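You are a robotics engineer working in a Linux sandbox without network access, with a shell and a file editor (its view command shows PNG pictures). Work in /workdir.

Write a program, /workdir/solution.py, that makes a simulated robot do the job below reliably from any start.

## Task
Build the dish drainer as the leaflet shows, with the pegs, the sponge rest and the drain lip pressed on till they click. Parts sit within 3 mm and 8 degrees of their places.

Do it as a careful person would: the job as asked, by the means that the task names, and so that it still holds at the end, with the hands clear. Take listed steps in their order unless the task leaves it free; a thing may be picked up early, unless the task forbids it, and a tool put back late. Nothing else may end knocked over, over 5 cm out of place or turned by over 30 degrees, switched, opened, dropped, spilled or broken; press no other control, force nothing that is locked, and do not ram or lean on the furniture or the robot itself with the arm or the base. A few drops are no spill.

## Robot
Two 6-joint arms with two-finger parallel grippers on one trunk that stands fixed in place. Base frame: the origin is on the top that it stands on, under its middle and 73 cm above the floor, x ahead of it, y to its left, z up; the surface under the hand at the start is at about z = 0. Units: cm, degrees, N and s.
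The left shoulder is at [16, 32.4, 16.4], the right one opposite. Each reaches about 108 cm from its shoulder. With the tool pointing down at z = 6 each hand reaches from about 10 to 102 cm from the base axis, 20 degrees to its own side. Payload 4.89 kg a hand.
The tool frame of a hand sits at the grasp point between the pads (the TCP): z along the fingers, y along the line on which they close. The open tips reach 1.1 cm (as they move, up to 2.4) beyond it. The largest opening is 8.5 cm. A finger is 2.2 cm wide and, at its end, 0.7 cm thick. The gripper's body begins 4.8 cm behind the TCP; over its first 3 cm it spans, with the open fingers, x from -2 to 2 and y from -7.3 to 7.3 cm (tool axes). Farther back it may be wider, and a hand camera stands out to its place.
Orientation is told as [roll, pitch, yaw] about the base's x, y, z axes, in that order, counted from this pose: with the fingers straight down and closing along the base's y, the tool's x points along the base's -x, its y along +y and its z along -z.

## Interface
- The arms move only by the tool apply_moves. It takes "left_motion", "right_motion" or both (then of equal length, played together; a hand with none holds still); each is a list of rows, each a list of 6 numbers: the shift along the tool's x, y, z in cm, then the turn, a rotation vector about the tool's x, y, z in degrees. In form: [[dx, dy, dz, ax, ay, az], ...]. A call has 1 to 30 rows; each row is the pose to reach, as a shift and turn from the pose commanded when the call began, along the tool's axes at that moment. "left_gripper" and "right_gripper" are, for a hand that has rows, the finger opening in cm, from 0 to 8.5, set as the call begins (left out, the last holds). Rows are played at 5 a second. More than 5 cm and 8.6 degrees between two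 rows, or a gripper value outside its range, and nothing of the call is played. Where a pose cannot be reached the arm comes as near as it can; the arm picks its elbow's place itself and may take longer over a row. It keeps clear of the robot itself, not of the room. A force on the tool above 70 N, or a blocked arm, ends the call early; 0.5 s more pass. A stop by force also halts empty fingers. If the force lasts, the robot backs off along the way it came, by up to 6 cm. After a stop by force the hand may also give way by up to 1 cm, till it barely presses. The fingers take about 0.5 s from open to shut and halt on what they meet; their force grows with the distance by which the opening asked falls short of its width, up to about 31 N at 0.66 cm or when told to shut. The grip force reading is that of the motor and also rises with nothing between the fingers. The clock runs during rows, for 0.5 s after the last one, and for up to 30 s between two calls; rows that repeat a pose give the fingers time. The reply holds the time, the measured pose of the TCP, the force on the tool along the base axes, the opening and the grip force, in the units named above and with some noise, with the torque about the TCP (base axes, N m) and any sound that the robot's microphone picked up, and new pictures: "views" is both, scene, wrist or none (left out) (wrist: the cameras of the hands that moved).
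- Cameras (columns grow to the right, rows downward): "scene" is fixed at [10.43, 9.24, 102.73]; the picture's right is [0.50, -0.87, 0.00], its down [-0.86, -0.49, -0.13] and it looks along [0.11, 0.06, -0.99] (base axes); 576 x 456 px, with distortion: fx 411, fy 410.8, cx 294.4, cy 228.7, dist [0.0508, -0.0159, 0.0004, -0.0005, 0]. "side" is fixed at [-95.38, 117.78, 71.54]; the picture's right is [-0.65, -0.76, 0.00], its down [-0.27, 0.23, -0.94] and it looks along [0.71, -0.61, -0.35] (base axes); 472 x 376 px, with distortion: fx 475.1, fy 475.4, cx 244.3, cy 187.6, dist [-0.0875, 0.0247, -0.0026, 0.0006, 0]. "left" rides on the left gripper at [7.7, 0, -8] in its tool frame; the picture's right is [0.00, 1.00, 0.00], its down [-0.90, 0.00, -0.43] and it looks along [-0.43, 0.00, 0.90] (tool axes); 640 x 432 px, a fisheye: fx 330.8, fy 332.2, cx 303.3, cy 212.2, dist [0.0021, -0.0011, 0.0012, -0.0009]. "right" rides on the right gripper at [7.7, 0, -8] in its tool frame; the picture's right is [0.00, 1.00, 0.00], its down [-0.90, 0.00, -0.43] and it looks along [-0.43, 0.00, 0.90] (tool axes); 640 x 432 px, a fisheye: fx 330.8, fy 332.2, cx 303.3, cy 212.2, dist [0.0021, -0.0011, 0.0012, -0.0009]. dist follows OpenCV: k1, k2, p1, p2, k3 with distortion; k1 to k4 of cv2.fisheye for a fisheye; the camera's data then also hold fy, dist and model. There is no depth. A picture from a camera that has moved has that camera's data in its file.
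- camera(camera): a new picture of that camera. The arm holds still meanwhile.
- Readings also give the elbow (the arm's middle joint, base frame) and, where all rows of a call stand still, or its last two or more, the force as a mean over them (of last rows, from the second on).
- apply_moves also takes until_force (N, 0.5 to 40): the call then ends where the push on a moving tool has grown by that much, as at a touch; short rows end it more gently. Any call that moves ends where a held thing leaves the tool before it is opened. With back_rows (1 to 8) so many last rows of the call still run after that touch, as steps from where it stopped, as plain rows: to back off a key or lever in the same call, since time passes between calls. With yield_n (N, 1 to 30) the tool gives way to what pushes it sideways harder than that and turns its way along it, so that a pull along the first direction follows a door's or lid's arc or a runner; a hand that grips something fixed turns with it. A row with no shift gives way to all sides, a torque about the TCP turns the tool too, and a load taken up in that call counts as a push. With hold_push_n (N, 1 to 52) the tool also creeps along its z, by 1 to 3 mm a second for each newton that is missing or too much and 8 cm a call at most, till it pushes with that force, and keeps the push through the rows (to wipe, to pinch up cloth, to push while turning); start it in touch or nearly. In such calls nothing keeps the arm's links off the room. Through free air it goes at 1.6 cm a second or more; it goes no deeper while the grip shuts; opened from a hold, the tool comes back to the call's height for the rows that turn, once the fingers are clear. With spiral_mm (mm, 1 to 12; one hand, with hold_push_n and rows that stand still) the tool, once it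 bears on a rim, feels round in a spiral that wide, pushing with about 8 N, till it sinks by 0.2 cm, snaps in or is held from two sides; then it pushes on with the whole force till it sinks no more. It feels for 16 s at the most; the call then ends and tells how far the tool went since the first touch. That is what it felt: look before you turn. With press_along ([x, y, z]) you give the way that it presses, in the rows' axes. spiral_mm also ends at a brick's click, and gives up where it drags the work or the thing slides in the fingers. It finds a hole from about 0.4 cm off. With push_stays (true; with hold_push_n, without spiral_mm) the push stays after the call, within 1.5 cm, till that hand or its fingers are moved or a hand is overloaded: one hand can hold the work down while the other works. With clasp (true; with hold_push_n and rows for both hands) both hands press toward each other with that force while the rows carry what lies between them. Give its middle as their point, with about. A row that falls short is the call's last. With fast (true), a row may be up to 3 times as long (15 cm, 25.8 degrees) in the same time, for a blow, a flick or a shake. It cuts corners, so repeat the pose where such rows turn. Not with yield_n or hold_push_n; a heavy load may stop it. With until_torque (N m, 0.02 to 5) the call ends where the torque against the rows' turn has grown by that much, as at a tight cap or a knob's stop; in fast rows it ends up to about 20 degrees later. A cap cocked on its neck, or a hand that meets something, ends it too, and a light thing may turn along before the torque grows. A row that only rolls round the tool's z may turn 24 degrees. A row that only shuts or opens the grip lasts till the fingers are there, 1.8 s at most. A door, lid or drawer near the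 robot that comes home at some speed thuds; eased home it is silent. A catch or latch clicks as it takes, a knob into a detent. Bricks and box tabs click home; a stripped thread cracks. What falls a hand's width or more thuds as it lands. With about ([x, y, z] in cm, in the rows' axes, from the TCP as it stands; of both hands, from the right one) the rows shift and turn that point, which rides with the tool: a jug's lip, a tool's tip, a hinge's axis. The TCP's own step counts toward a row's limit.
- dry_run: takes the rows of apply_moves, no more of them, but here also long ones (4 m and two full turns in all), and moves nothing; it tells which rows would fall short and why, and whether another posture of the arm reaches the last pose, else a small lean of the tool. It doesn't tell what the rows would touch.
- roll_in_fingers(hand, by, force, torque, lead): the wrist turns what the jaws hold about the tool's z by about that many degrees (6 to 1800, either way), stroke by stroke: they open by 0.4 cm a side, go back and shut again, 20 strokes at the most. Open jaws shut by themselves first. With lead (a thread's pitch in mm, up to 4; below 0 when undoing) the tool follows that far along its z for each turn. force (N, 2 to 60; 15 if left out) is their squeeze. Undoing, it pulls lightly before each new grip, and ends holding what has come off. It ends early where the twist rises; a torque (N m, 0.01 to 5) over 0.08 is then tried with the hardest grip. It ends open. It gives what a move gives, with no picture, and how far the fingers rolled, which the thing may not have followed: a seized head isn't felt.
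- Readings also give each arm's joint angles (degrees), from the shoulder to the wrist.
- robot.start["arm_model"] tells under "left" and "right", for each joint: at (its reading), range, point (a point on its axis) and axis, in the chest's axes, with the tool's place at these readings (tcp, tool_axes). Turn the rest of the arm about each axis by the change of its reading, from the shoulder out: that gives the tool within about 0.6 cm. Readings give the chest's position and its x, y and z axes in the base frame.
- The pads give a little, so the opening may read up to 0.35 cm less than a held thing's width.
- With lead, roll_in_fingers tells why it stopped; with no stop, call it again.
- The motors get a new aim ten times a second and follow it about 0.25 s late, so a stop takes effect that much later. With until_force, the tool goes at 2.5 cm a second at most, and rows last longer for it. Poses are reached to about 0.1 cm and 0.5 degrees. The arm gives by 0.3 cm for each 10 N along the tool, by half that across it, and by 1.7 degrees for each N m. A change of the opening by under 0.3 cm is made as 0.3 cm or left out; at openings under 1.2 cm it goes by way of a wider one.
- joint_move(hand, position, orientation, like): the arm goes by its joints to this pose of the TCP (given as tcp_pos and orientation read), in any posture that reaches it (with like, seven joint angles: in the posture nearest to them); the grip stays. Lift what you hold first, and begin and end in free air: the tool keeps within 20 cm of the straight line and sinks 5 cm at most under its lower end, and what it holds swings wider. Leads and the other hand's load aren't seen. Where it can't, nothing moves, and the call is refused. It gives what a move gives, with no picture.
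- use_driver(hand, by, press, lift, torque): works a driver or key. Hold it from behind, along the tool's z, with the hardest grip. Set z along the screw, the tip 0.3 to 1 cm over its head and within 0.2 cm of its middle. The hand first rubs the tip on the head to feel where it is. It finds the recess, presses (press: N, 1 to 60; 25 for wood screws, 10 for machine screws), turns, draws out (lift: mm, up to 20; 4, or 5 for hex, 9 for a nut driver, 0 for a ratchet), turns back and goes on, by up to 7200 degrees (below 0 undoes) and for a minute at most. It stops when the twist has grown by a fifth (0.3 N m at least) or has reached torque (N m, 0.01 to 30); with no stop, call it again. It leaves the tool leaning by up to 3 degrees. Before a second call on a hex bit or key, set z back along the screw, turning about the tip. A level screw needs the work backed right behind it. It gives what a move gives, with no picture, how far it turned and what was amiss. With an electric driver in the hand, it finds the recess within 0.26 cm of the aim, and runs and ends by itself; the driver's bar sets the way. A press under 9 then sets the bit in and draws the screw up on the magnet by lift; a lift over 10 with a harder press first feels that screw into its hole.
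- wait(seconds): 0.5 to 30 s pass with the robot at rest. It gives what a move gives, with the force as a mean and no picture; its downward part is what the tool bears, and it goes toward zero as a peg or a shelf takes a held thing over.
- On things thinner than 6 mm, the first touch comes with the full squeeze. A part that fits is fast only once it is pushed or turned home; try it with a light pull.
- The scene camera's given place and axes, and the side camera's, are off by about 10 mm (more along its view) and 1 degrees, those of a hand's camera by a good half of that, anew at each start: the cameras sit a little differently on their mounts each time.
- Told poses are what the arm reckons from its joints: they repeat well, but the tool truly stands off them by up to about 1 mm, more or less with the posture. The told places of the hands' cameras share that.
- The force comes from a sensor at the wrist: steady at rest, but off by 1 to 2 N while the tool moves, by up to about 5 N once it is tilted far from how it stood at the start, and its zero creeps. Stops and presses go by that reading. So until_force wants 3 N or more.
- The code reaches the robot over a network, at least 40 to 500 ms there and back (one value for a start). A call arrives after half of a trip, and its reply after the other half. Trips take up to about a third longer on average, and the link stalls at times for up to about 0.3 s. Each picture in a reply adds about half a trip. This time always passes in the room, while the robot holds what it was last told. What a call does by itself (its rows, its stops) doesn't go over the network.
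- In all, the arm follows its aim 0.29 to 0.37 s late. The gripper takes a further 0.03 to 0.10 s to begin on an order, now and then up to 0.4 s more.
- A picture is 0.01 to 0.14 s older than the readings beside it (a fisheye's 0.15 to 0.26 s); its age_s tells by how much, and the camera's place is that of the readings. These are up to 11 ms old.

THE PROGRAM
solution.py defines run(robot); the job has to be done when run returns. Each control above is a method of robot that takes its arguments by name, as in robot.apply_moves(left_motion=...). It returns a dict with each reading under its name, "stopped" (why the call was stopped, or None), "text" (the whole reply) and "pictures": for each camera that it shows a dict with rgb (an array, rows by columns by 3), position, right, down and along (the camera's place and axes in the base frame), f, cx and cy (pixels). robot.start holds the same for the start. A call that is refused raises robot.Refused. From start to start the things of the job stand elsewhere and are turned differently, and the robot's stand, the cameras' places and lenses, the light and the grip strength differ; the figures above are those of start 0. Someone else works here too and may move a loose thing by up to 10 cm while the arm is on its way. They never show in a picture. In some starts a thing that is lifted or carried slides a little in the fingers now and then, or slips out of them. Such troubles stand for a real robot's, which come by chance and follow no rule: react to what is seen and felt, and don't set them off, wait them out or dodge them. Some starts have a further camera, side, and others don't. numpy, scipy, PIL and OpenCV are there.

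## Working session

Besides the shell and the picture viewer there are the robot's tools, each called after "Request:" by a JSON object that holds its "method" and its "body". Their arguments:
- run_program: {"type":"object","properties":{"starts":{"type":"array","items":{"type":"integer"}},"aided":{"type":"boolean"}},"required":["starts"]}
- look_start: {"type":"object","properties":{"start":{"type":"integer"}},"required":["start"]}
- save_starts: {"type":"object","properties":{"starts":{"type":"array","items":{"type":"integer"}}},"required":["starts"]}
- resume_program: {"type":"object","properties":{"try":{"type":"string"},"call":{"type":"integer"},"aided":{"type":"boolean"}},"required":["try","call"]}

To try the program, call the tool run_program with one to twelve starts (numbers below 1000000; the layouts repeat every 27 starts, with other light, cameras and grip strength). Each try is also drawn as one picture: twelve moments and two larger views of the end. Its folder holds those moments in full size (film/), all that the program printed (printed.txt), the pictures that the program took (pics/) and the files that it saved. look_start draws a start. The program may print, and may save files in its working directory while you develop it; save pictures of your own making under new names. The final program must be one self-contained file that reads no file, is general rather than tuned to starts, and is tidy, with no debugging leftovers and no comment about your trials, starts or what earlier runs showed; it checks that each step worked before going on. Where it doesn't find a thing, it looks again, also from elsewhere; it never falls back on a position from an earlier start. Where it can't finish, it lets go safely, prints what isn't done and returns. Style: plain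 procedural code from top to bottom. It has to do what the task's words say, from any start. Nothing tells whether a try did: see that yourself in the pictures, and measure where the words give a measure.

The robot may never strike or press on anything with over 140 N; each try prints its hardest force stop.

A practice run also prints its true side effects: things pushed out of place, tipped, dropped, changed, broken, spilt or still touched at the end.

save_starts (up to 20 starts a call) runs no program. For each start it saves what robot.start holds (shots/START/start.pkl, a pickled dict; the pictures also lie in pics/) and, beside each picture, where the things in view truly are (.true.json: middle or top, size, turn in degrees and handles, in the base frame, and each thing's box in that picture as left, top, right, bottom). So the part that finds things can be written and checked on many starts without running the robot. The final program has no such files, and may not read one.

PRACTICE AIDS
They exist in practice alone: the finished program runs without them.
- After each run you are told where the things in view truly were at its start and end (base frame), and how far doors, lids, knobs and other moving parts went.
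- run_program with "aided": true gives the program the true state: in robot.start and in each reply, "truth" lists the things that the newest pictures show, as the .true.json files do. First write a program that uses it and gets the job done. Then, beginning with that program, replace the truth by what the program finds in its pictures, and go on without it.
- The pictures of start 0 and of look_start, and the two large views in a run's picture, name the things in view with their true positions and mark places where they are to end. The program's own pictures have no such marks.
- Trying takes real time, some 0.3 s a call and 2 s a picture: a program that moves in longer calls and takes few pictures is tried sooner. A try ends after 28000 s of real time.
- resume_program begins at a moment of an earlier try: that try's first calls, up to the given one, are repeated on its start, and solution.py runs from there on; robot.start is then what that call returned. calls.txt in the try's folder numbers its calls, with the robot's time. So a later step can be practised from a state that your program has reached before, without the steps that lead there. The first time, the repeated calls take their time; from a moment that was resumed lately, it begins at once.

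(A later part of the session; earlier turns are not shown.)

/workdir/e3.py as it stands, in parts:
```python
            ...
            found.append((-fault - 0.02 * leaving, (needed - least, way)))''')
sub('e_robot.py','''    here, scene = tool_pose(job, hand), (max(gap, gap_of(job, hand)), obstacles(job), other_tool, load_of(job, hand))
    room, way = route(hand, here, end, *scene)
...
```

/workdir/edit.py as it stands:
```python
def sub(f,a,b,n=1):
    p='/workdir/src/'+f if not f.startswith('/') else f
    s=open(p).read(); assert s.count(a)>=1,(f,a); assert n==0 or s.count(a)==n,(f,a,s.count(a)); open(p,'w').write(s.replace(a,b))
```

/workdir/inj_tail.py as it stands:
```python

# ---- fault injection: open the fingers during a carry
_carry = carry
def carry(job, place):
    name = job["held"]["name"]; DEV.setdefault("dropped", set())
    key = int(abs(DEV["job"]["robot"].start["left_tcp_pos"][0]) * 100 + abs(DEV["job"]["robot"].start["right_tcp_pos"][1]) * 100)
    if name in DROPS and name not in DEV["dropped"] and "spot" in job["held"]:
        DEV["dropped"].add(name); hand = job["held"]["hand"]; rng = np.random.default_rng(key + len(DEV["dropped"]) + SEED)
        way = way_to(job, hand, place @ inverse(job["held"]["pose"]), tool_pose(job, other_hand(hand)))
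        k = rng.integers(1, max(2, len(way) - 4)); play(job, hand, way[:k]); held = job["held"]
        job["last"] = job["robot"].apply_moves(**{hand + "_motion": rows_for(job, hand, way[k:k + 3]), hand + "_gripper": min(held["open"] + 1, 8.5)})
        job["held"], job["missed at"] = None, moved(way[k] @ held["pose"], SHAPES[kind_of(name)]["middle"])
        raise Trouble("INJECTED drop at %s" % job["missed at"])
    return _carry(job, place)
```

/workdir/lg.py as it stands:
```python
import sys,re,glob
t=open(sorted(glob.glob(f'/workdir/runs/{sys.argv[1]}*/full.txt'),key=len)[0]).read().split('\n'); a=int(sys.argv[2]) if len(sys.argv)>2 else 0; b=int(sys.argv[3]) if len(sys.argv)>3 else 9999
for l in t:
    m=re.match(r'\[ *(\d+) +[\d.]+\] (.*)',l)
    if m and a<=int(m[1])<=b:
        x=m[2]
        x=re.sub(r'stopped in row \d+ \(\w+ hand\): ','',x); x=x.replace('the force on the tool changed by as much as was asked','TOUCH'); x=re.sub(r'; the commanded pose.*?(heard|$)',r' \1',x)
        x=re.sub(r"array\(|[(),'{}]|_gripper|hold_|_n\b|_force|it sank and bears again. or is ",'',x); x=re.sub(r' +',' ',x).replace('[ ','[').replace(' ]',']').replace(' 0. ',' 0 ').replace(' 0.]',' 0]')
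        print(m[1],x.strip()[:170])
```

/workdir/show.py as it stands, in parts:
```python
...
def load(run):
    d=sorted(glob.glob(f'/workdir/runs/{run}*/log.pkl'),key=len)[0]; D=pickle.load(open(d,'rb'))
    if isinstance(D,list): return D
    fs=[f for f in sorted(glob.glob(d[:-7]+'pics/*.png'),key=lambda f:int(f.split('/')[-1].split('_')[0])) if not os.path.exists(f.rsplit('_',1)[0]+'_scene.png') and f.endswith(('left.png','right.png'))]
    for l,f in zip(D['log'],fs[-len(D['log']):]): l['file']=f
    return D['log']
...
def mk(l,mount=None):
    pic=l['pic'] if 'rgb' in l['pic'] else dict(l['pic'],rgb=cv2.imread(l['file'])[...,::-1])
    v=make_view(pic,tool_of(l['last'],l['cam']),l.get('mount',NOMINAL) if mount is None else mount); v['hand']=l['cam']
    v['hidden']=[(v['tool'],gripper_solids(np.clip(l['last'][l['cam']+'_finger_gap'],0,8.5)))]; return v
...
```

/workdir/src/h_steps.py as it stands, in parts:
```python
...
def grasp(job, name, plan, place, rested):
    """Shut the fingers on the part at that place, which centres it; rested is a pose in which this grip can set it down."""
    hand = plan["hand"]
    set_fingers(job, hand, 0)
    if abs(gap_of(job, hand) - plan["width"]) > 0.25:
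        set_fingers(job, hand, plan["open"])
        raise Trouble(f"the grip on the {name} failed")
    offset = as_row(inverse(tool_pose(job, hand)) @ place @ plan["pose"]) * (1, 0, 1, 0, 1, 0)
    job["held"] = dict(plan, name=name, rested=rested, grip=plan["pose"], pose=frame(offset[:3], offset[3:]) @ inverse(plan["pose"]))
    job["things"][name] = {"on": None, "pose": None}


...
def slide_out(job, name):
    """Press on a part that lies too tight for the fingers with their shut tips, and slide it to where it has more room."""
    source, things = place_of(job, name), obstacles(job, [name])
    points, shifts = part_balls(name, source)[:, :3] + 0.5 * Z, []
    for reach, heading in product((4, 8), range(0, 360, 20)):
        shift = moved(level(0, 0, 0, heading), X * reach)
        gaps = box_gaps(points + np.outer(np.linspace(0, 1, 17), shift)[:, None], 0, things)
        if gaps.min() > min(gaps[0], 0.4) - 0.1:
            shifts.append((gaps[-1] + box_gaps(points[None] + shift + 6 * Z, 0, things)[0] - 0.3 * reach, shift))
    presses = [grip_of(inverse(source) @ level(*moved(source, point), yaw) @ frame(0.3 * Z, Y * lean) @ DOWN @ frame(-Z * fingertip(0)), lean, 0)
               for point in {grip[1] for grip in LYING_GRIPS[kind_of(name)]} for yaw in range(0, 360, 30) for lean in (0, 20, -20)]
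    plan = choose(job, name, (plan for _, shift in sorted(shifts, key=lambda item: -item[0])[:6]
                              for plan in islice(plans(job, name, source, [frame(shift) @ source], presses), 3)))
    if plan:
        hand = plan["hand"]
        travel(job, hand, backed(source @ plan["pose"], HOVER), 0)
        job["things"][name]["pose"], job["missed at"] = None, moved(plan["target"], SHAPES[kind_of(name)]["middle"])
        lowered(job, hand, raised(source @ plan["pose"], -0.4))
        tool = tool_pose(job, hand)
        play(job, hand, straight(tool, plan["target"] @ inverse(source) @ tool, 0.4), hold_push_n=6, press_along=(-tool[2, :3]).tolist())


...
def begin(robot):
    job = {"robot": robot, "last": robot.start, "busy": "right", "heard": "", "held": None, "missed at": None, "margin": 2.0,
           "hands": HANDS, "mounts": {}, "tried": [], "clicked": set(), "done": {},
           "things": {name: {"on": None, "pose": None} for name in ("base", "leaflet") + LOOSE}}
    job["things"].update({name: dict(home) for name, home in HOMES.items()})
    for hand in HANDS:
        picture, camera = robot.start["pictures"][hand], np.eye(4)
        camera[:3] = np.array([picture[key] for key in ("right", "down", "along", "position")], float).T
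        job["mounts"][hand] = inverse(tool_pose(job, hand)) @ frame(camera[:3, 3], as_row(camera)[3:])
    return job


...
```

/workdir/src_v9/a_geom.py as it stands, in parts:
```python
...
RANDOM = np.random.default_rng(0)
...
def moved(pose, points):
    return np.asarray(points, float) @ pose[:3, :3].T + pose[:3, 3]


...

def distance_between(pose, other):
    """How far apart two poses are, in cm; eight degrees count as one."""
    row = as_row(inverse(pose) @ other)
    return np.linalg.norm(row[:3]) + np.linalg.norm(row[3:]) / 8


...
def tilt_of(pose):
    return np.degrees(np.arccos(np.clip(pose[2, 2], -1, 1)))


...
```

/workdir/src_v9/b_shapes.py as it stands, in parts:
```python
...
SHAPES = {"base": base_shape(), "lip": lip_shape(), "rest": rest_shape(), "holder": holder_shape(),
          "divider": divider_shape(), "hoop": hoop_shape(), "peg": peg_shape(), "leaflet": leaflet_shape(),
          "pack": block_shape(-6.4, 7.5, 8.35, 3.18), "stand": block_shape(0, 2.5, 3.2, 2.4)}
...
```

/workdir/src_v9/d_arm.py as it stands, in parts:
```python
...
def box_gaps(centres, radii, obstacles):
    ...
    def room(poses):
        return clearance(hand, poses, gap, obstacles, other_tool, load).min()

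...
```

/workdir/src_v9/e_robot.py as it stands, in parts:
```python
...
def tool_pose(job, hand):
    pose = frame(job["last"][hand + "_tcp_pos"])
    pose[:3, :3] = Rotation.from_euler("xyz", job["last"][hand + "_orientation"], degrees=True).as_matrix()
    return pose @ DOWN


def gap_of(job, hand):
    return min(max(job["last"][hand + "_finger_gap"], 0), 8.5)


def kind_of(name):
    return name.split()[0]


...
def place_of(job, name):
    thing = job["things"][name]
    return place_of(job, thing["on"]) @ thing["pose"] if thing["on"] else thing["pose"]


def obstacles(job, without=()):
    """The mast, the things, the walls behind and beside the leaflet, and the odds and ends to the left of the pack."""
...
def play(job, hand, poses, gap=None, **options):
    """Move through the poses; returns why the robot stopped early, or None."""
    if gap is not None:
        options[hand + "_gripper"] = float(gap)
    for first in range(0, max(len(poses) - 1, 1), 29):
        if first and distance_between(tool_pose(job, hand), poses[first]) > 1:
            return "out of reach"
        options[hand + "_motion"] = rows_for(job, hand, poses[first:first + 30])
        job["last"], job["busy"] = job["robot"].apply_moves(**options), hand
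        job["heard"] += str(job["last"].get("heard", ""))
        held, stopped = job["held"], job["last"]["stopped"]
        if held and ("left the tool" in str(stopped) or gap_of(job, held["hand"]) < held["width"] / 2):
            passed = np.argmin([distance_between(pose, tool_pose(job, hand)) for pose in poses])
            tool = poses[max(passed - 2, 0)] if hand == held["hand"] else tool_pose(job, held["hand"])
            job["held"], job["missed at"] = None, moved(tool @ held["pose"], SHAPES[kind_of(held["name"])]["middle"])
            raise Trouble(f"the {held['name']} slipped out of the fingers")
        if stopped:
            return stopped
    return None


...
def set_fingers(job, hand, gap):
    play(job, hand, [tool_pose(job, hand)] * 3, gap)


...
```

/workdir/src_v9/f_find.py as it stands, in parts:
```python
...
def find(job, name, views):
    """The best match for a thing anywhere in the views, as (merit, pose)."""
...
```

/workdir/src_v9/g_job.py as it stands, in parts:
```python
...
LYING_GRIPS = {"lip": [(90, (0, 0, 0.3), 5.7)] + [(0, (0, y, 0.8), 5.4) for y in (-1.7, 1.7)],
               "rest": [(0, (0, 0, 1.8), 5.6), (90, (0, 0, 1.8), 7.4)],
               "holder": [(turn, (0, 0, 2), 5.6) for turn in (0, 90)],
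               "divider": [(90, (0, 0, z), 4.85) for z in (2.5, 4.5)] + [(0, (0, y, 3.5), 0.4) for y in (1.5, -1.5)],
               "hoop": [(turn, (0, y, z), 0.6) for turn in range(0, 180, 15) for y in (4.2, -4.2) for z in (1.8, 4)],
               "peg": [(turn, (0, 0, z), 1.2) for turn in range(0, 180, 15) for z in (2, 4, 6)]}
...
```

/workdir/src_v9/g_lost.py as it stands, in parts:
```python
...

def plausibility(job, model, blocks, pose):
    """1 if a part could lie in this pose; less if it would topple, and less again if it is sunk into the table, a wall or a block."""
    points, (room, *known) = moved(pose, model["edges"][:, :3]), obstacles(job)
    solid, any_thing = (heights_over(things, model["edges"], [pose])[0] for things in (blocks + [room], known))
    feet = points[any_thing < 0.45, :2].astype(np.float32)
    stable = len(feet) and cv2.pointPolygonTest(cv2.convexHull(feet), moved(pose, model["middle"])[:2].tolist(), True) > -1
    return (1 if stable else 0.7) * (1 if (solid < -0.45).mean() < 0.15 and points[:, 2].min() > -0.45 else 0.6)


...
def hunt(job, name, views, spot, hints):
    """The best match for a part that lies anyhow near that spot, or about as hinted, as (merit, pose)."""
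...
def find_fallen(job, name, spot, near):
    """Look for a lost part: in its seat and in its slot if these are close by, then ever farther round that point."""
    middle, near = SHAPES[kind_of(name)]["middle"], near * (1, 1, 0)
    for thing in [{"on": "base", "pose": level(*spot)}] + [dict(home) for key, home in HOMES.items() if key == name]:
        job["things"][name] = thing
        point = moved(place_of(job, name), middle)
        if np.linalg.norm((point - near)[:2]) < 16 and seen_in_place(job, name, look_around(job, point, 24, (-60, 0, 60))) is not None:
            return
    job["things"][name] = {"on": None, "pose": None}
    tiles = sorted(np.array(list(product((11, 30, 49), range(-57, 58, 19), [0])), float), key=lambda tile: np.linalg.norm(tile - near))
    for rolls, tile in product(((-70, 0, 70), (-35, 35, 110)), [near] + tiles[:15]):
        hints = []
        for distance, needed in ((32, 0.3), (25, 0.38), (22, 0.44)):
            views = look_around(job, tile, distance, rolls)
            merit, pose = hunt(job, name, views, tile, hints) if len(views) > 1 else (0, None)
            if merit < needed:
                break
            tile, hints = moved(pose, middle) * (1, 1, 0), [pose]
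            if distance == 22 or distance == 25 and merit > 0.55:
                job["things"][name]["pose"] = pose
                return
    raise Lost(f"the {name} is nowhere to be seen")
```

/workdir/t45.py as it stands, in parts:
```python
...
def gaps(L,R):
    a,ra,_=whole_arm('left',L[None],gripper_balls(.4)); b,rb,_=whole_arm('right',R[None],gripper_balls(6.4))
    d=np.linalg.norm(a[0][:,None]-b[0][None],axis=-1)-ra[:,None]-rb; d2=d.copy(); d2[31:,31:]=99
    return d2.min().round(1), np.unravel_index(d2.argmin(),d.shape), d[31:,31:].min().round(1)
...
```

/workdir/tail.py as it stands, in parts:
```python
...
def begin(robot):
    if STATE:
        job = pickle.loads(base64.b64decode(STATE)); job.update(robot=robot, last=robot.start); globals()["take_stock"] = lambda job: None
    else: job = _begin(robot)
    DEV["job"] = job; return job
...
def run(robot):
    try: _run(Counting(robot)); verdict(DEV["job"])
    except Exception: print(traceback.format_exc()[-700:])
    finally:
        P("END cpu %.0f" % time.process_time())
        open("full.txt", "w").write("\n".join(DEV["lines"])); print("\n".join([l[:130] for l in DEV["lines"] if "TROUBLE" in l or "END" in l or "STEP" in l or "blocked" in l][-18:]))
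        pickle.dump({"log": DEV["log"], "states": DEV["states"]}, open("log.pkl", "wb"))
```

```bash
cd /workdir && python lg.py 032_start2 110 315 | grep -v "sitting\|locate base\|locate pack\|locate stand" | cut -c1-200 | head -70; echo; python lg.py 032_start1 327 530 | grep -v "sitting\|locate base\|locate pack" | cut -c1-200 | head -70
```

```text
111 r until: 6 p [34.11 -56.64 11.21] F [-0.18 -0.2 0.25] gap 1.94 |
113 r right: 0.0 p [34.11 -56.64 11.22] F [-0.23 -0.06 0.4] gap 0.42 |
116 r right: 2.9 p [42.56 -33.48 24.84] F [-0.1 -0.1 0.2] gap 2.89 | heard thud
116 TROUBLE divider in insert INJECTED drop at [39.76 -41.18 19.]
116 >> recover cpu 142
117 >> find_fallen cpu 142
129 hunt divider [39.76 -41.18 0] 0.56 [42.03 -42.93 1.17 139.43 89.99] mid [45.34 -39.06 1.17] true [[45.2 -39.1 1.2] 90]
135 hunt divider [45.28 -39.13 0] 0.71 [41.97 -42.94 1.19 -41.17 89.67] mid [45.29 -39.07 1.22] true [[45.2 -39.1 1.2] 90]
135 ===== divider cpu 170
135 >> take_lying STEP cpu 170
135 >> slide_out STEP cpu 170
137 r right: 0.0 p [45.26 -41.21 9.29] F [0.1 0.2 0.2] gap 0.0 |
138 r until: 4 p [45.27 -41.15 3.63] F [0.8 -0.9 1.1] gap 0.0 | TOUCH
139 r push: 6 p [41.32 -47.95 2.38] F [1.8 5.1 8.7] gap 0.0 |
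139 TROUBLE divider in take_lying the divider lies where the fingers cannot take it
139 >> recover cpu 171
140 >> find_fallen cpu 171
158 hunt divider [41.22 -46.07 0] 0.70 [40.93 -43.67 1.36 -40.51 90.55] mid [44.32 -39.85 1.31] true [[44.2 -39.9 1.3] 90]
164 hunt divider [44.25 -39.93 0] 0.78 [40.93 -43.69 1.29 139.01 90.17] mid [44.3 -39.86 1.27] true [[44.2 -39.9 1.3] 90]
164 ===== divider cpu 199
164 >> take_lying STEP cpu 199
164 >> slide_out STEP cpu 199
166 r right: 0.0 p [44.25 -41.99 9.31] F [-0.3 0.1 0.6] gap 0.0 |
167 r until: 4 p [44.29 -41.99 3.74] F [0.7 -0.1 1.2] gap 0.0 | TOUCH
168 r push: 6 p [42.85 -49.8 2.39] F [0.8 2.7 4.0] gap 0.0 |
168 TROUBLE divider in take_lying the divider lies where the fingers cannot take it
168 >> recover cpu 200
169 >> find_fallen cpu 200
187 hunt divider [42.85 -47.82 0] 0.72 [40.91 -43.81 1.39 139.95 90.36] mid [44.24 -39.94 1.36] true [[44.2 -40.0 1.3] 90]
193 hunt divider [44.17 -40.02 0] 0.74 [40.94 -43.79 1.25 138.7 89.61] mid [44.26 -39.92 1.28] true [[44.2 -40.0 1.3] 90]
193 ===== divider cpu 230
193 >> take_lying STEP cpu 230
193 >> slide_out STEP cpu 230
195 r right: 0.0 p [44.26 -42.03 9.27] F [0.1 0.0 0.5] gap 0.0 |
196 r until: 4 p [44.23 -42.06 3.76] F [0.5 -0.5 1.3] gap 0.0 | TOUCH
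197 r push: 6 p [42.83 -49.81 2.39] F [0.1 4.4 7.4] gap 0.0 |
197 TROUBLE divider in take_lying the divider lies where the fingers cannot take it
197 >> recover cpu 231
198 >> find_fallen cpu 231
216 hunt divider [42.8 -47.88 0] 0.74 [40.9 -43.79 1.23 138.96 89.84] mid [44.22 -39.92 1.25] true [[44.2 -40.0 1.3] 90]
222 hunt divider [44.16 -40. 0] 0.74 [40.88 -43.81 1.29 139.03 89.85] mid [44.21 -39.94 1.3] true [[44.2 -40.0 1.3] 90]
222 ===== divider cpu 253
222 >> take_lying STEP cpu 253
222 >> slide_out STEP cpu 254
224 r right: 0.0 p [44.24 -42.02 9.28] F [0.1 0.0 0.7] gap 0.0 |
225 r until: 4 p [44.2 -42.07 3.68] F [1.1 -0.9 1.2] gap 0.0 | TOUCH
226 r push: 6 p [42.74 -49.88 2.38] F [-0.1 4.4 6.6] gap 0.0 |
226 TROUBLE divider in take_lying the divider lies where the fingers cannot take it
226 >> recover cpu 254
227 >> find_fallen cpu 254
245 hunt divider [42.75 -47.9 0] 0.76 [40.84 -43.85 1.29 -40.7 90.] mid [44.17 -39.98 1.29] true [[44.1 -40.0 1.3] 90]
251 hunt divider [44.1 -40.06 0] 0.75 [40.84 -43.87 1.21 -41.64 89.47] mid [44.17 -40. 1.25] true [[44.1 -40.0 1.3] 90]
251 ===== divider cpu 278
251 >> take_lying STEP cpu 278
251 >> slide_out STEP cpu 278
253 r right: 0.0 p [44.2 -42.05 9.26] F [0.1 -0.1 0.4] gap 0.0 |
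254 r until: 4 p [44.1 -42.12 3.73] F [1.1 -0.5 1.3] gap 0.0 | TOUCH
255 r push: 6 p [42.76 -49.92 2.39] F [-0.2 3.0 5.2] gap 0.0 |
255 TROUBLE divider in take_lying the divider lies where the fingers cannot take it
255 >> recover cpu 279
256 >> find_fallen cpu 279
274 hunt divider [42.71 -47.96 0] 0.73 [40.77 -43.86 1.29 139.26 89.95] mid [44.09 -39.99 1.3] true [[44.0 -40.1 1.3] 90]
280 hunt divider [44.03 -40.07 0] 0.76 [40.75 -43.86 1.28 138.8 89.67] mid [44.07 -39.99 1.3] true [[44.0 -40.1 1.3] 90]
280 ===== divider cpu 305
280 >> take_lying STEP cpu 305
280 >> slide_out STEP cpu 305
282 r right: 0.0 p [44.01 -42.04 9.25] F [0.2 -0.4 0.5] gap 0.0 |
283 r until: 4 p [44.1 -42.09 3.77] F [0.4 -1.2 0.9] gap 0.0 | TOUCH
284 r push: 6 p [42.64 -49.9 2.39] F [1.4 3.6 7.3] gap 0.0 |
284 TROUBLE divider in take_lying the divider lies where the fingers cannot take it

327 l left: 4.1 p [35.09 26.98 28.85] F [0.0 0.2 -1.0] gap 4.12 | heard thud
327 TROUBLE peg 3 in insert INJECTED drop at [37.45 32.59 22.16]
327 >> recover cpu 195
328 >> find_fallen cpu 195
340 hunt peg 3 [37.45 32.59 0] 0.29 [42.97 34.53 0.68 14.22 89.01] mid [44.56 28.85 0.78] true [[44.5 28.9 0.7] 89]
346 hunt peg 3 [30. 38. 0] 0.00 [42.98 34.57 0.51 -141.59 88.59] mid [44.65 28.91 0.65] true [[44.5 28.9 0.7] 89]
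352 hunt peg 3 [49. 38. 0] 0.81 [42.95 34.62 0.6 12.45 89.45] mid [44.52 28.93 0.66] true [[44.5 28.9 0.7] 89]
358 hunt peg 3 [44.48 29.07 0] 0.85 [42.95 34.65 0.52 -177.06 88.35] mid [44.51 28.96 0.69] true [[44.5 28.9 0.7] 89]
358 ===== peg 3 cpu 236
358 >> take_lying STEP cpu 236
359 pick peg 3 left lean 0 w 1.2 cost 3.3
361 locate peg 3 True [42.85 34.84 0.52 -176.99 88.35] moved [0.01 0.04 0] sup 0.74 65
363 l until: 6 p [43.38 32.98 3.87] F [-0.2 -0.1 0.4] gap 2.73 | TOUCH
363 TROUBLE peg 3 in pick the peg 3 is not between the fingers
363 >> recover cpu 238
364 >> find_fallen cpu 238
376 hunt peg 3 [42.85 34.84 0] 0.69 [42.97 34.54 0.63 10.88 89.02] mid [44.54 28.86 0.73] true [[44.5 28.9 0.7] 89]
382 hunt peg 3 [44.51 28.99 0] 0.88 [42.97 34.57 0.63 22.37 89.84] mid [44.55 28.89 0.65] true [[44.5 28.9 0.7] 89]
382 ===== peg 3 cpu 258
382 >> take_lying STEP cpu 258
383 pick peg 3 left lean 0 w 1.2 cost 3.3
385 locate peg 3 True [42.95 34.6 0.63 22.04 89.84] moved [-0. 0.01 -0.] sup 0.63 66
387 l until: 6 p [43.6 32.69 3.84] F [-0.1 0.2 0.2] gap 2.73 | TOUCH
387 TROUBLE peg 3 in pick the peg 3 is not between the fingers
387 >> recover cpu 259
388 >> find_fallen cpu 259
400 hunt peg 3 [42.95 34.6 0] 0.80 [42.97 34.61 0.52 -169.15 88.33] mid [44.53 28.92 0.69] true [[44.5 28.9 0.7] 89]
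406 hunt peg 3 [44.49 29.05 0] 0.87 [42.97 34.55 0.52 13.28 89.31] mid [44.54 28.87 0.6] true [[44.5 28.9 0.7] 89]
406 ===== peg 3 cpu 280
406 >> take_lying STEP cpu 280
408 pick peg 3 right lean 0 w 1.2 cost 4.7
410 locate peg 3 True [42.85 34.79 0.52 13.09 89.31] moved [-0.02 -0.04 -0.] sup 0.65 65
412 r until: 6 p [43.32 32.92 3.8] F [-1.1 -0.9 0.7] gap 2.75 | TOUCH
412 TROUBLE peg 3 in pick the peg 3 is not between the fingers
412 >> recover cpu 281
413 >> find_fallen cpu 282
426 hunt peg 3 [42.85 34.79 0] 0.67 [42.97 34.52 0.58 19.01 89.13] mid [44.54 28.84 0.67] true [[44.5 28.9 0.7] 89]
432 hunt peg 3 [44.51 28.97 0] 0.84 [42.97 34.53 0.62 -156.05 89.02] mid [44.54 28.84 0.72] true [[44.5 28.9 0.7] 89]
432 ===== peg 4 cpu 304
433 pick peg 4 left lean 0 w 1.6 cost 1.4
437 l until: 6 p [40.78 37.5 12.71] F [0.19 0.82 -0.95] gap 3.09 |
439 l left: 0.0 p [40.78 37.5 12.72] F [0.0 0.52 -0.64] gap 1.51 |
442 held [0.01 0.05 -0.06 0.08 -0.09 0] tip [-0.01 0.04 -0.06] sup 0.81 59
442 TRUE-prior tool axes [0.07 -0.01 0.01] tilt 0 prior tilt 0.2
445 l until: 4 p [27.95 9.85 13.77] F [0.0 1.0 0.0] gap 1.51 | TOUCH
446 l push: 14 spiral_mm: 3 p [27.97 9.8 12.88] F [0.02 1.0 5.91] gap 1.51 | held from two sides heard snap
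447 l push: 14 p [28.06 9.67 12.85] F [0.02 1.1 13.1] gap 1.51 |
450 ===== peg 3 cpu 306
450 >> take_lying STEP cpu 306
451 pick peg 3 left lean 0 w 1.2 cost 2.6
453 locate peg 3 True [42.96 34.65 0.62 -156.17 89.02] moved [-0. 0.02 -0.] sup 0.81 66
455 l until: 6 p [43.47 32.78 2.5] F [0.09 0.99 -0.98] gap 2.73 |
456 locate peg 3 True [42.98 34.73 0.62 -156.12 89.02] moved [-0.01 0.04 0] sup 0.70 65
457 l left: 0.0 p [43.48 32.78 2.51] F [-0.01 1.01 -0.82] gap 1.15 |
458 >> hand_over cpu 308
464 study [-0.53 -0.02 0.64 -0.26 -6.43 -0.09] true-mid [[-0.39 0.57 -0.18] 57] tilt 50.6
467 study [-0.54 -0.03 0.69 -0.25 -7.91 -0.42] true-mid [[-0.4 0.58 -0.25] 57] tilt 49.1
469 r right: 0.0 p [45.78 -17.5 36.52] F [-2.83 1.06 1.9] gap 1.51 |
472 >> aim_anew cpu 308
472 >> show_held cpu 308
477 study [-0.66 -0.01 0.77 -0.13 7.93 -0.2] true-mid [[-0.05 -0. -0.06] 8] tilt 8.3
481 held [0.02 0.04 -0. 0.3 0.04 -0.] tip [0.03 -0.03 -0.01] sup 0.78 60
481 TRUE-prior tool axes [0.03 0.06 0.04] tilt 1 prior tilt 0.3
484 r until: 4 p [27.57 14.76 14.58] F [-1.6 0.8 1.2] gap 1.51 | TOUCH
485 r push: 14 spiral_mm: 3 p [27.59 14.84 13.6] F [-1.44 0.04 6.97] gap 1.51 | held from two sides heard snap
486 r push: 14 p [27.64 14.94 13.58] F [-1.74 -0.06 12.98] gap 1.51 |
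489 >> review cpu 309
508 ===== hoop 4 cpu 318
508 >> return_to STEP cpu 318
514 l left: 0.0 p [33.3 29.61 10.28] F [0.57 0.75 -0.88] gap 0.57 |
```

```bash
cd /workdir && grep -a -H "left the tool" runs/*/full.txt | sed 's/full.txt//; s/{.*} p/p/' | cut -c1-190; grep -a -h -B1 "slipped out" runs/*/full.txt | grep -av "left the tool\|slipped\|^--" | cut -c1-200 | head; python - <<'EOF'
import re
t=open('/workdir/src/a_geom.py').read(); i=t.find('def distance_between'); print(t[i:i+200])
EOF
```

```text
runs/019_start3/:[ 92  288.5]     r p [21.63, -21.87, 16.7] F [-0.3, 0.4, -0.1] gap 0.0 | stopped in row 9 (right hand): the held thing left the tool; the commanded pose is now the measured 
runs/023_start16/:[374 1725.8]     l p [30.84, 14.5, 23.13] F [2.5, 0.2, 0.0] gap 0.0 | stopped in row 29 (left hand): the held thing left the tool; the commanded pose is now the measured on
runs/025_start11/:[131  382.0]     l p [23.12, 32.11, 15.16] F [-0.1, 0.65, 0.22] gap 0.0 | stopped in row 6 (left hand): the held thing left the tool; the commanded pose is now the measured
runs/025_start11/:[206  545.1]     l p [29.4, -11.76, 13.67] F [0.1, 0.7, 0.3] gap 0.0 | stopped in row 1 (left hand): the held thing left the tool; the commanded pose is now the measured on
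runs/025_start23/:[163  447.5]     l p [33.51, 29.52, 15.11] F [-0.81, -0.19, 0.41] gap 0.0 | stopped in row 6 (left hand): the held thing left the tool; the commanded pose is now the measur
runs/025_start4/:[117  345.9]     r p [31.85, -36.13, 16.23] F [-0.3, 0.1, -0.4] gap 0.0 | stopped in row 5 (right hand): the held thing left the tool; the commanded pose is now the measured
runs/025_start4/:[168  462.0]     l p [26.77, 35.52, 15.16] F [-0.7, -0.3, 0.0] gap 0.0 | stopped in row 5 (left hand): the held thing left the tool; the commanded pose is now the measured o
runs/025_start8/:[377  788.3]     r p [38.54, -12.21, 13.31] F [-0.36, -0.15, -0.28] gap 0.07 | stopped in row 6 (right hand): the held thing left the tool; the commanded pose is now the mea
runs/029_start16/:[ 64  232.0]     r p [40.13, -37.43, 13.55] F [-0.3, -0.5, 0.3] gap 0.0 | stopped in row 8 (right hand): the held thing left the tool; the commanded pose is now the measure
runs/029_start16/:[405 1078.7]     l p [27.58, 32.98, 15.12] F [0.94, -0.9, 0.59] gap 0.0 | stopped in row 6 (left hand): the held thing left the tool; the commanded pose is now the measured
runs/029_start17/:[185  560.2]     l p [29.91, 15.12, 38.55] F [0.45, 1.76, -1.62] gap 0.0 | stopped in row 20 (left hand): the held thing left the tool; the commanded pose is now the measur
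runs/029_start3/:[195  573.6]     l p [46.29, -10.82, 27.34] F [-1.4, -0.9, 2.2] gap 0.0 | stopped in row 21 (left hand): the held thing left the tool; the commanded pose is now the measured
runs/030_start23/:[ 45  181.8]     l p [23.39, -32.03, 7.56] F [-0.44, 0.38, 0.41] gap 1.08 | stopped in row 6 (left hand): the held thing left the tool; the commanded pose is now the measur
runs/031_start4/:[202  625.2]     r p [33.61, -20.11, 37.5] F [-0.5, -0.3, 0.1] gap 0.0 | stopped in row 8 (right hand): the held thing left the tool; the commanded pose is now the measured 
runs/031_start4/:[235  730.4]     r p [39.45, -26.13, 10.06] F [-0.4, -0.1, -0.3] gap 0.0 | stopped in row 9 (right hand): the held thing left the tool; the commanded pose is now the measure
runs/031_start4/:[304  915.9]     l p [25.43, 1.86, 23.18] F [0.2, 0.5, -0.5] gap 0.0 | stopped in row 30 (left hand): the held thing left the tool; the commanded pose is now the measured on
runs/032_start22/:[ 60  256.6]     l p [24.5, -12.87, 6.89] F [-0.3, 1.0, 0.6] gap 0.0 | stopped in row 8 (left hand): the held thing left the tool; the commanded pose is now the measured on
runs/032_start22/:[128  492.8]     l p [35.31, -7.02, 13.29] F [-0.64, -0.16, -0.06] gap 1.85 | stopped in row 6 (left hand): the held thing left the tool; the commanded pose is now the meas
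runs/032_start6/:[291  901.6]     l p [35.89, 1.79, 40.68] F [-2.74, -0.3, 2.77] gap 0.55 | stopped in row 2 (right hand): the held thing left the tool; the commanded pose is now the measure
[203  537.4]     l {'left_gripper': 0.0} p [20.02, 21.82, 10.15] F [0.28, 0.71, 0.84] gap 0.56 |   
def distance_between(pose, other):
    """How far apart two poses are, in cm; eight degrees count as one."""
    row = as_row(inverse(pose) @ other)
    return np.linalg.norm(row[:3]) + np.linalg.norm
```

```bash
cd /workdir && python - <<'EOF'
from edit import sub
sub('e_robot.py','''        held, stopped = job["held"], job["last"]["stopped"]
        if held and ("left the tool" in str(stopped) or gap_of(job, held["hand"]) < held["width"] / 2):
''','''        held, stopped = job["held"], job["last"]["stopped"]
        if held and gap_of(job, held["hand"]) < max(held["width"] / 2, held["width"] - 1):
''')
sub('e_robot.py','''    play(job, hand, [tool_pose(job, hand)] * 3, gap)
''','''    if play(job, hand, [tool_pose(job, hand)] * 3, gap):
        play(job, hand, [tool_pose(job, hand)] * 3, gap)
''')
sub('h_steps.py','''    hand = plan["hand"]
    set_fingers(job, hand, 0)
    if abs(gap_of(job, hand) - plan["width"]) > 0.25:
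''','''    hand, earlier_hold, job["held"] = plan["hand"], job["held"], None
    set_fingers(job, hand, 0)
    if abs(gap_of(job, hand) - plan["width"]) > 0.25:
        job["held"] = earlier_hold
''')
sub('g_lost.py','''    stable = len(feet) and cv2.pointPolygonTest(cv2.convexHull(feet), moved(pose, model["middle"])[:2].tolist(), True) > -1
''','''    margin = 0.3 if kind == "hoop" and 10 < tilt_of(pose) < 170 else -1
    stable = len(feet) and cv2.pointPolygonTest(cv2.convexHull(feet), moved(pose, model["middle"])[:2].tolist(), True) > margin
''')
sub('g_lost.py','''def plausibility(job, model, blocks, pose):''','''def plausibility(job, kind, blocks, pose):''')
sub('g_lost.py','''    points, (room, *known) = moved(pose, model["edges"][:, :3]), obstacles(job)
''','''    model, (room, *known) = SHAPES[kind], obstacles(job)
    points = moved(pose, model["edges"][:, :3])
''')
sub('g_lost.py','plausibility(job, model, blocks, pose)\n','plausibility(job, kind, blocks, pose)\n')
sub('g_lost.py','''            tile, hints = moved(pose, middle) * (1, 1, 0), [pose]
            if distance == 22 or distance == 25 and merit > 0.55:
                job["things"][name]["pose"] = pose
                return
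''','''            if hints and merit > (0.55 if distance == 25 else 0) and np.linalg.norm(moved(pose, middle) - moved(hints[0], middle)) < 0.8:
                job["things"][name]["pose"] = pose
                return
            tile, hints = moved(pose, middle) * (1, 1, 0), [pose]
''')
sub('g_lost.py','''        for distance, needed in ((32, 0.3), (25, 0.38), (22, 0.44)):''','''        for distance, needed, enough in ((32, 0.28, 1), (25, 0.38, 0.55), (22, 0.44, 0.44), (27, 0.55, 0.55)):''')
sub('g_lost.py','''if hints and merit > (0.55 if distance == 25 else 0) and np''','''if merit > enough and np''')
sub('g_lost.py','''    """Look for a lost part: in its seat and in its slot if these are close by, then ever farther round that point."""''','''    """Look for a lost part: in its seat and its slot if these are close by, then ever farther round that point, till two looks agree."""''')
sub('h_steps.py','''            shifts.append((gaps[-1] + box_gaps(points[None] + shift + 6 * Z, 0, things)[0] - 0.3 * reach, shift))
''','''            room = gaps[-1] + box_gaps(points[None] + shift + 6 * Z, 0, things)[0]
            shifts.append((room - 0.3 * reach + RANDOM.normal(0, 6) * (name in job["slid"]), shift))
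    job["slid"].add(name)
''')
sub('h_steps.py','''with their shut tips, and slide it to where it has more room."""''','''with their shut tips and slide it to more room, each time another way."""''')
sub('h_steps.py','"tried": [], "clicked": set(),','"tried": [], "slid": set(), "clicked": set(),')
sub('h_steps.py','for point in {grip[1] for grip in LYING_GRIPS[kind_of(name)]} for yaw','for point in {grip[1] for grip in LYING_GRIPS[kind_of(name)] if name != "divider" or grip[0]} for yaw')
EOF
sed -i 's/job.update(robot=robot, last=robot.start); /job.update(robot=robot, last=robot.start); job.setdefault("slid", set()); /' tail.py
python t43.py 032; cat > t51.py <<'EOF'
from show import *
import copy
H=pickle.load(open('hunts_032.pkl','rb'))
for o in [o for o in H if o['run'].endswith('t6') and o['merit']>.5][2:9]:
    job=copy.deepcopy(o['ls'][-1]['state']); m,p=hunt(job,o['name'],[mk(l) for l in o['ls']],o['spot'].copy(),[]); print(o['call'],o['merit'],round(m,2),moved(p,SHAPES['hoop']['middle']),tilt_of(p),place_of(job,'leaflet')[:2,3])
EOF
python t51.py; python t41.py 032_start6 "[317,319,321,329]" "(50,10,3)" 14
```

```text
154 101 [('lip', np.int64(2)), ('rest', np.int64(5)), ('holder', np.int64(10)), ('divider', np.int64(28)), ('hoop', np.int64(43)), ('peg', np.int64(13))] 48
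265 0.69 0.7 [ 6.274 24.62   0.205] 88.36709647690854 [61.33   3.997]
271 0.66 0.66 [ 6.22  24.652  0.251] 87.85310437989591 [61.33   3.997]
321 0.57 0.39 [49.644 12.811  4.431] 90.78742554124241 [61.33   3.997]
329 0.59 0.42 [49.649 15.936  4.473] 92.44250485428316 [61.33   3.997]
339 0.6 0.42 [49.674 16.178  4.52 ] 94.36670914168135 [61.33   3.997]
345 0.54 0.43 [49.82  14.596  4.596] 89.95883039780077 [61.33   3.997]
351 0.55 0.38 [50.338 -0.568  4.603] 90.64754324216355 [61.33   3.997]
```

View /workdir/v/a.png

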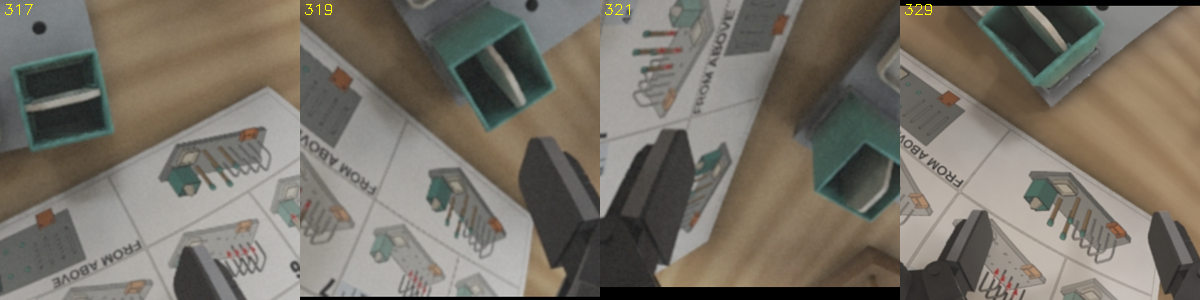

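```bash
cd /workdir && ls && cp -r src src_v10 && wc -l src/*.py && cat mk.py
```

```text
an.py
ba.py
ba2.py
cal8.pkl
cal8b.pkl
cl.py
dev.py
drop_tail.py
dry.pkl
e1.py
e2.py
e3.py
edit.py
exp_tail.py
explib.py
geo.py
hunts_029.pkl
hunts_030.pkl
hunts_032.pkl
inj2.py
inj_tail.py
lay.py
lg.py
meas.py
meas2.py
meas3.py
mk.py
mk.sh
mont.py
mount8.pkl
o1.txt
o2.txt
pics
runs
shots
show.py
solution.py
src
src_v1
src_v2
src_v3
src_v4
src_v5
src_v6
src_v7
src_v8
src_v9
start0
t1.py
t10.py
t11.py
t12.py
t13.py
t14.py
t15.py
t16.py
t17.py
t18.py
t19.py
t2.py
t20.py
t21.py
t22.py
t23.py
t24.py
t25.py
t26.py
t27.py
t28.py
t29.py
t3.py
t30.py
t30b.py
t31.py
t32.py
t33.py
t34.py
t35.py
t36.py
t37.py
t38.py
t39.py
t4.py
t40.py
t41.py
t42.py
t43.py
t44.py
t45.py
t46.py
t47.py
t48.py
t49.py
t5.py
t50.py
t51.py
t6.py
t7.py
t8.py
t9.py
tab.py
tail.py
v
vis0.py
x_tip.py
xlib.py
   203 src/a_geom.py
   101 src/b_shapes.py
   181 src/c_fit.py
   154 src/d_arm.py
   262 src/e_robot.py
   150 src/f_find.py
   168 src/g_job.py
   208 src/g_lost.py
   581 src/h_steps.py
  2008 total
"""mk.py            -> dev build;  mk.py RUN PART -> dev build resuming at that part;  mk.py final -> clean build"""
import os,sys,glob,pickle,base64
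src=''.join(open(f).read() for f in sorted(glob.glob('/workdir/src/*.py')))
if sys.argv[1:]!=['final']:
    tail=open('/workdir/tail.py').read()
    if len(sys.argv)>2:
        D=pickle.load(open(sorted(glob.glob(f'/workdir/runs/{sys.argv[1]}*/log.pkl'),key=len)[0],'rb'))
        c,n,st=[s for s in D['states'] if s[1]==sys.argv[2]][int(sys.argv[3]) if len(sys.argv)>3 else 0]
        tail=tail.replace('STATE = None',f'STATE = {base64.b64encode(pickle.dumps(st))!r}; DEV["calls"] = {c}'); print('resume at call',c)
    src+=tail
    if os.environ.get('DROPS'): src+=f"\nDROPS = {os.environ['DROPS'].split(',')!r}; SEED = {os.environ.get('SEED',0)}\n"+open('/workdir/inj_tail.py').read()
    if os.environ.get('EXTRA'): src+=open('/workdir/'+os.environ['EXTRA']).read()
compile(src,'solution.py','exec'); open('/workdir/solution.py','w').write(src)
```

```bash
cd /workdir && cat inj2.py inj_tail.py && ls runs | tail -30 && python lg.py 032_start6 2>/dev/null | tail -70
```

```text
_begin2 = begin
def begin(robot):
    global SEED
    key = int(abs(robot.start["left_tcp_pos"][0]) * 100 + abs(robot.start["right_tcp_pos"][1]) * 100)
    cfg = {6695: (['hoop 2', 'peg 3'], 0), 3155: (['hoop 2', 'peg 3'], 0), 2438: (['holder', 'divider'], 3), 9020: (['holder', 'hoop 3'], 3), 7772: (['holder', 'hoop 3'], 3), 6760: (['rest', 'divider'], 3), 13607: (['divider', 'peg 4'], 7), 11105: (['hoop 1', 'peg 1'], 7), 7994: (['divider', 'hoop 4'], 7), 4067: (['hoop 4', 'peg 2'], 7), 9007: (['holder', 'peg 4'], 7), 10497: (['rest', 'hoop 2'], 7)}
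    DROPS[:], SEED = cfg[min(cfg, key=lambda k: abs(k - key))]
    return _begin2(robot)

# ---- fault injection: open the fingers during a carry
_carry = carry
def carry(job, place):
    name = job["held"]["name"]; DEV.setdefault("dropped", set())
    key = int(abs(DEV["job"]["robot"].start["left_tcp_pos"][0]) * 100 + abs(DEV["job"]["robot"].start["right_tcp_pos"][1]) * 100)
    if name in DROPS and name not in DEV["dropped"] and "spot" in job["held"]:
        DEV["dropped"].add(name); hand = job["held"]["hand"]; rng = np.random.default_rng(key + len(DEV["dropped"]) + SEED)
        way = way_to(job, hand, place @ inverse(job["held"]["pose"]), tool_pose(job, other_hand(hand)))
        k = rng.integers(1, max(2, len(way) - 4)); play(job, hand, way[:k]); held = job["held"]
        job["last"] = job["robot"].apply_moves(**{hand + "_motion": rows_for(job, hand, way[k:k + 3]), hand + "_gripper": min(held["open"] + 1, 8.5)})
        job["held"], job["missed at"] = None, moved(way[k] @ held["pose"], SHAPES[kind_of(name)]["middle"])
        raise Trouble("INJECTED drop at %s" % job["missed at"])
    return _carry(job, place)
029_start18
029_start19
029_start2
029_start20
029_start3
030_start1
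030_start10
030_start12
030_start19
030_start21
030_start22
030_start23
030_start25
030_start26
030_start4
030_start6
030_start8
031_start4
032_start1
032_start11
032_start19
032_start2
032_start20
032_start22
032_start26
032_start3
032_start5
032_start6
032_start7
032_start9
533 hunt hoop 3 [49.66 16.87 0] 0.51 [49.82 12.44 4.63 -177.87 90.22] mid [49.66 16.89 4.61] true []
533 ===== hoop 3 cpu 530
533 >> take_lying STEP cpu 530
534 pick hoop 3 left lean 0 w 0.6 cost 1.1
536 locate hoop 3 False [49.82 12.44 4.63 -177.87 90.22] moved [0. 0 -0.] sup 0.29 91
536 TROUBLE hoop 3 in pick the hoop 3 is not where it was
536 >> recover cpu 531
537 >> find_fallen cpu 531
543 hunt hoop 3 [49.82 12.44 0] 0.59 [49.79 13.14 4.48 -177.85 89.83] mid [49.62 17.59 4.5] true []
549 hunt hoop 3 [49.63 17.44 0] 0.55 [49.84 12.85 4.56 -177.91 90.3] mid [49.68 17.3 4.54] true []
549 ===== hoop 3 cpu 550
549 >> take_lying STEP cpu 550
550 pick hoop 3 left lean 0 w 0.6 cost 1.1
552 locate hoop 3 False [49.84 12.85 4.56 -177.91 90.3] moved [-0. 0 0] sup 0.18 89
552 TROUBLE hoop 3 in pick the hoop 3 is not where it was
552 >> recover cpu 551
553 >> find_fallen cpu 551
559 hunt hoop 3 [49.84 12.85 0] 0.58 [49.71 14.67 4.49 2.11 90.62] mid [49.56 19.11 4.44] true []
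565 hunt hoop 3 [49.57 18.96 0] 0.54 [49.89 11.62 4.56 -177.86 90.38] mid [49.73 16.07 4.53] true []
571 hunt hoop 3 [49.73 15.92 0] 0.49 [49.7 13.93 4.58 -177.88 90.84] mid [49.56 18.38 4.51] true []
571 ===== hoop 3 cpu 583
571 >> take_lying STEP cpu 583
572 pick hoop 3 left lean 0 w 0.6 cost 1.1
574 locate hoop 3 False [49.7 13.93 4.58 -177.88 90.84] moved [0. 0 -0.] sup 0.22 97
574 TROUBLE hoop 3 in pick the hoop 3 is not where it was
574 >> recover cpu 584
575 >> find_fallen cpu 584
581 hunt hoop 3 [49.7 13.93 0] 0.58 [49.75 13.6 4.51 -177.98 89.84] mid [49.59 18.05 4.52] true []
587 hunt hoop 3 [49.59 17.9 0] 0.54 [49.91 10.91 4.54 -177.77 90.46] mid [49.74 15.36 4.51] true []
593 hunt hoop 3 [49.75 15.21 0] 0.52 [49.83 11.48 4.63 2.15 90.82] mid [49.68 15.93 4.57] true []
593 ===== hoop 3 cpu 614
593 >> take_lying STEP cpu 614
594 pick hoop 3 left lean 0 w 0.6 cost 1.1
596 locate hoop 3 False [49.83 11.48 4.63 2.15 90.82] moved [0. 0 -0.] sup 0.26 93
596 TROUBLE hoop 3 in pick the hoop 3 is not where it was
596 >> recover cpu 614
597 >> find_fallen cpu 615
603 hunt hoop 3 [49.83 11.48 0] 0.62 [49.78 13.01 4.55 2.11 91.47] mid [49.64 17.45 4.43] true []
609 hunt hoop 3 [49.65 17.3 0] 0.53 [49.83 13.01 4.61 -177.81 90.81] mid [49.67 17.45 4.54] true []
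615 hunt hoop 3 [49.68 17.3 0] 0.54 [49.83 12.04 4.58 2.12 89.84] mid [49.67 16.48 4.59] true []
615 ===== hoop 3 cpu 644
615 >> take_lying STEP cpu 644
616 pick hoop 3 left lean 0 w 0.6 cost 1.1
618 locate hoop 3 False [49.83 12.04 4.58 2.12 89.84] moved [0. 0 -0.] sup 0.25 97
618 TROUBLE hoop 3 in pick the hoop 3 is not where it was
618 >> recover cpu 645
619 >> find_fallen cpu 645
625 hunt hoop 3 [49.83 12.04 0] 0.60 [49.78 13.01 4.5 -177.89 89.76] mid [49.61 17.46 4.52] true []
631 hunt hoop 3 [49.62 17.31 0] 0.50 [49.79 13.63 4.58 -177.79 90.31] mid [49.63 18.08 4.56] true []
637 hunt hoop 3 [49.63 17.93 0] 0.47 [49.44 21.69 4.77 -177.99 91.39] mid [49.63 17.24 4.66] true []
637 ===== hoop 3 cpu 674
637 >> take_lying STEP cpu 674
638 pick hoop 3 left lean 0 w 0.6 cost 1.1
640 locate hoop 3 False [49.44 21.69 4.77 -177.99 91.39] moved [0. 0 -0.] sup 0.26 98
640 TROUBLE hoop 3 in pick the hoop 3 is not where it was
640 >> recover cpu 675
641 >> find_fallen cpu 675
647 hunt hoop 3 [49.44 21.69 0] 0.50 [49.14 26.35 4.65 2.04 92.3] mid [49.35 21.91 4.47] true []
653 hunt hoop 3 [49.34 22.06 0] 0.36 [49.48 17.33 4.62 2.07 91.42] mid [49.35 21.77 4.51] true []
659 hunt hoop 3 [49. 19. 0] 0.57 [49.7 14.83 4.55 -177.78 91.14] mid [49.55 19.27 4.47] true []
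665 hunt hoop 3 [49.55 19.12 0] 0.52 [49.77 14.46 4.57 2.13 90.3] mid [49.61 18.91 4.55] true []
671 hunt hoop 3 [49.61 18.76 0] 0.52 [49.8 13.44 4.58 -177.83 90.09] mid [49.64 17.89 4.58] true []
671 ===== hoop 3 cpu 725
671 >> take_lying STEP cpu 725
672 pick hoop 3 left lean 0 w 0.6 cost 1.1
674 locate hoop 3 False [49.8 13.44 4.58 -177.83 90.09] moved [0. 0 -0.] sup 0.27 89
674 TROUBLE hoop 3 in pick the hoop 3 is not where it was
674 >> let_go cpu 726
676 END mm li2 re1 ho1 di1 ho34 ho1 ho0 ho0 pe149 pe232 pe170 pe246
676 END cpu 726
```

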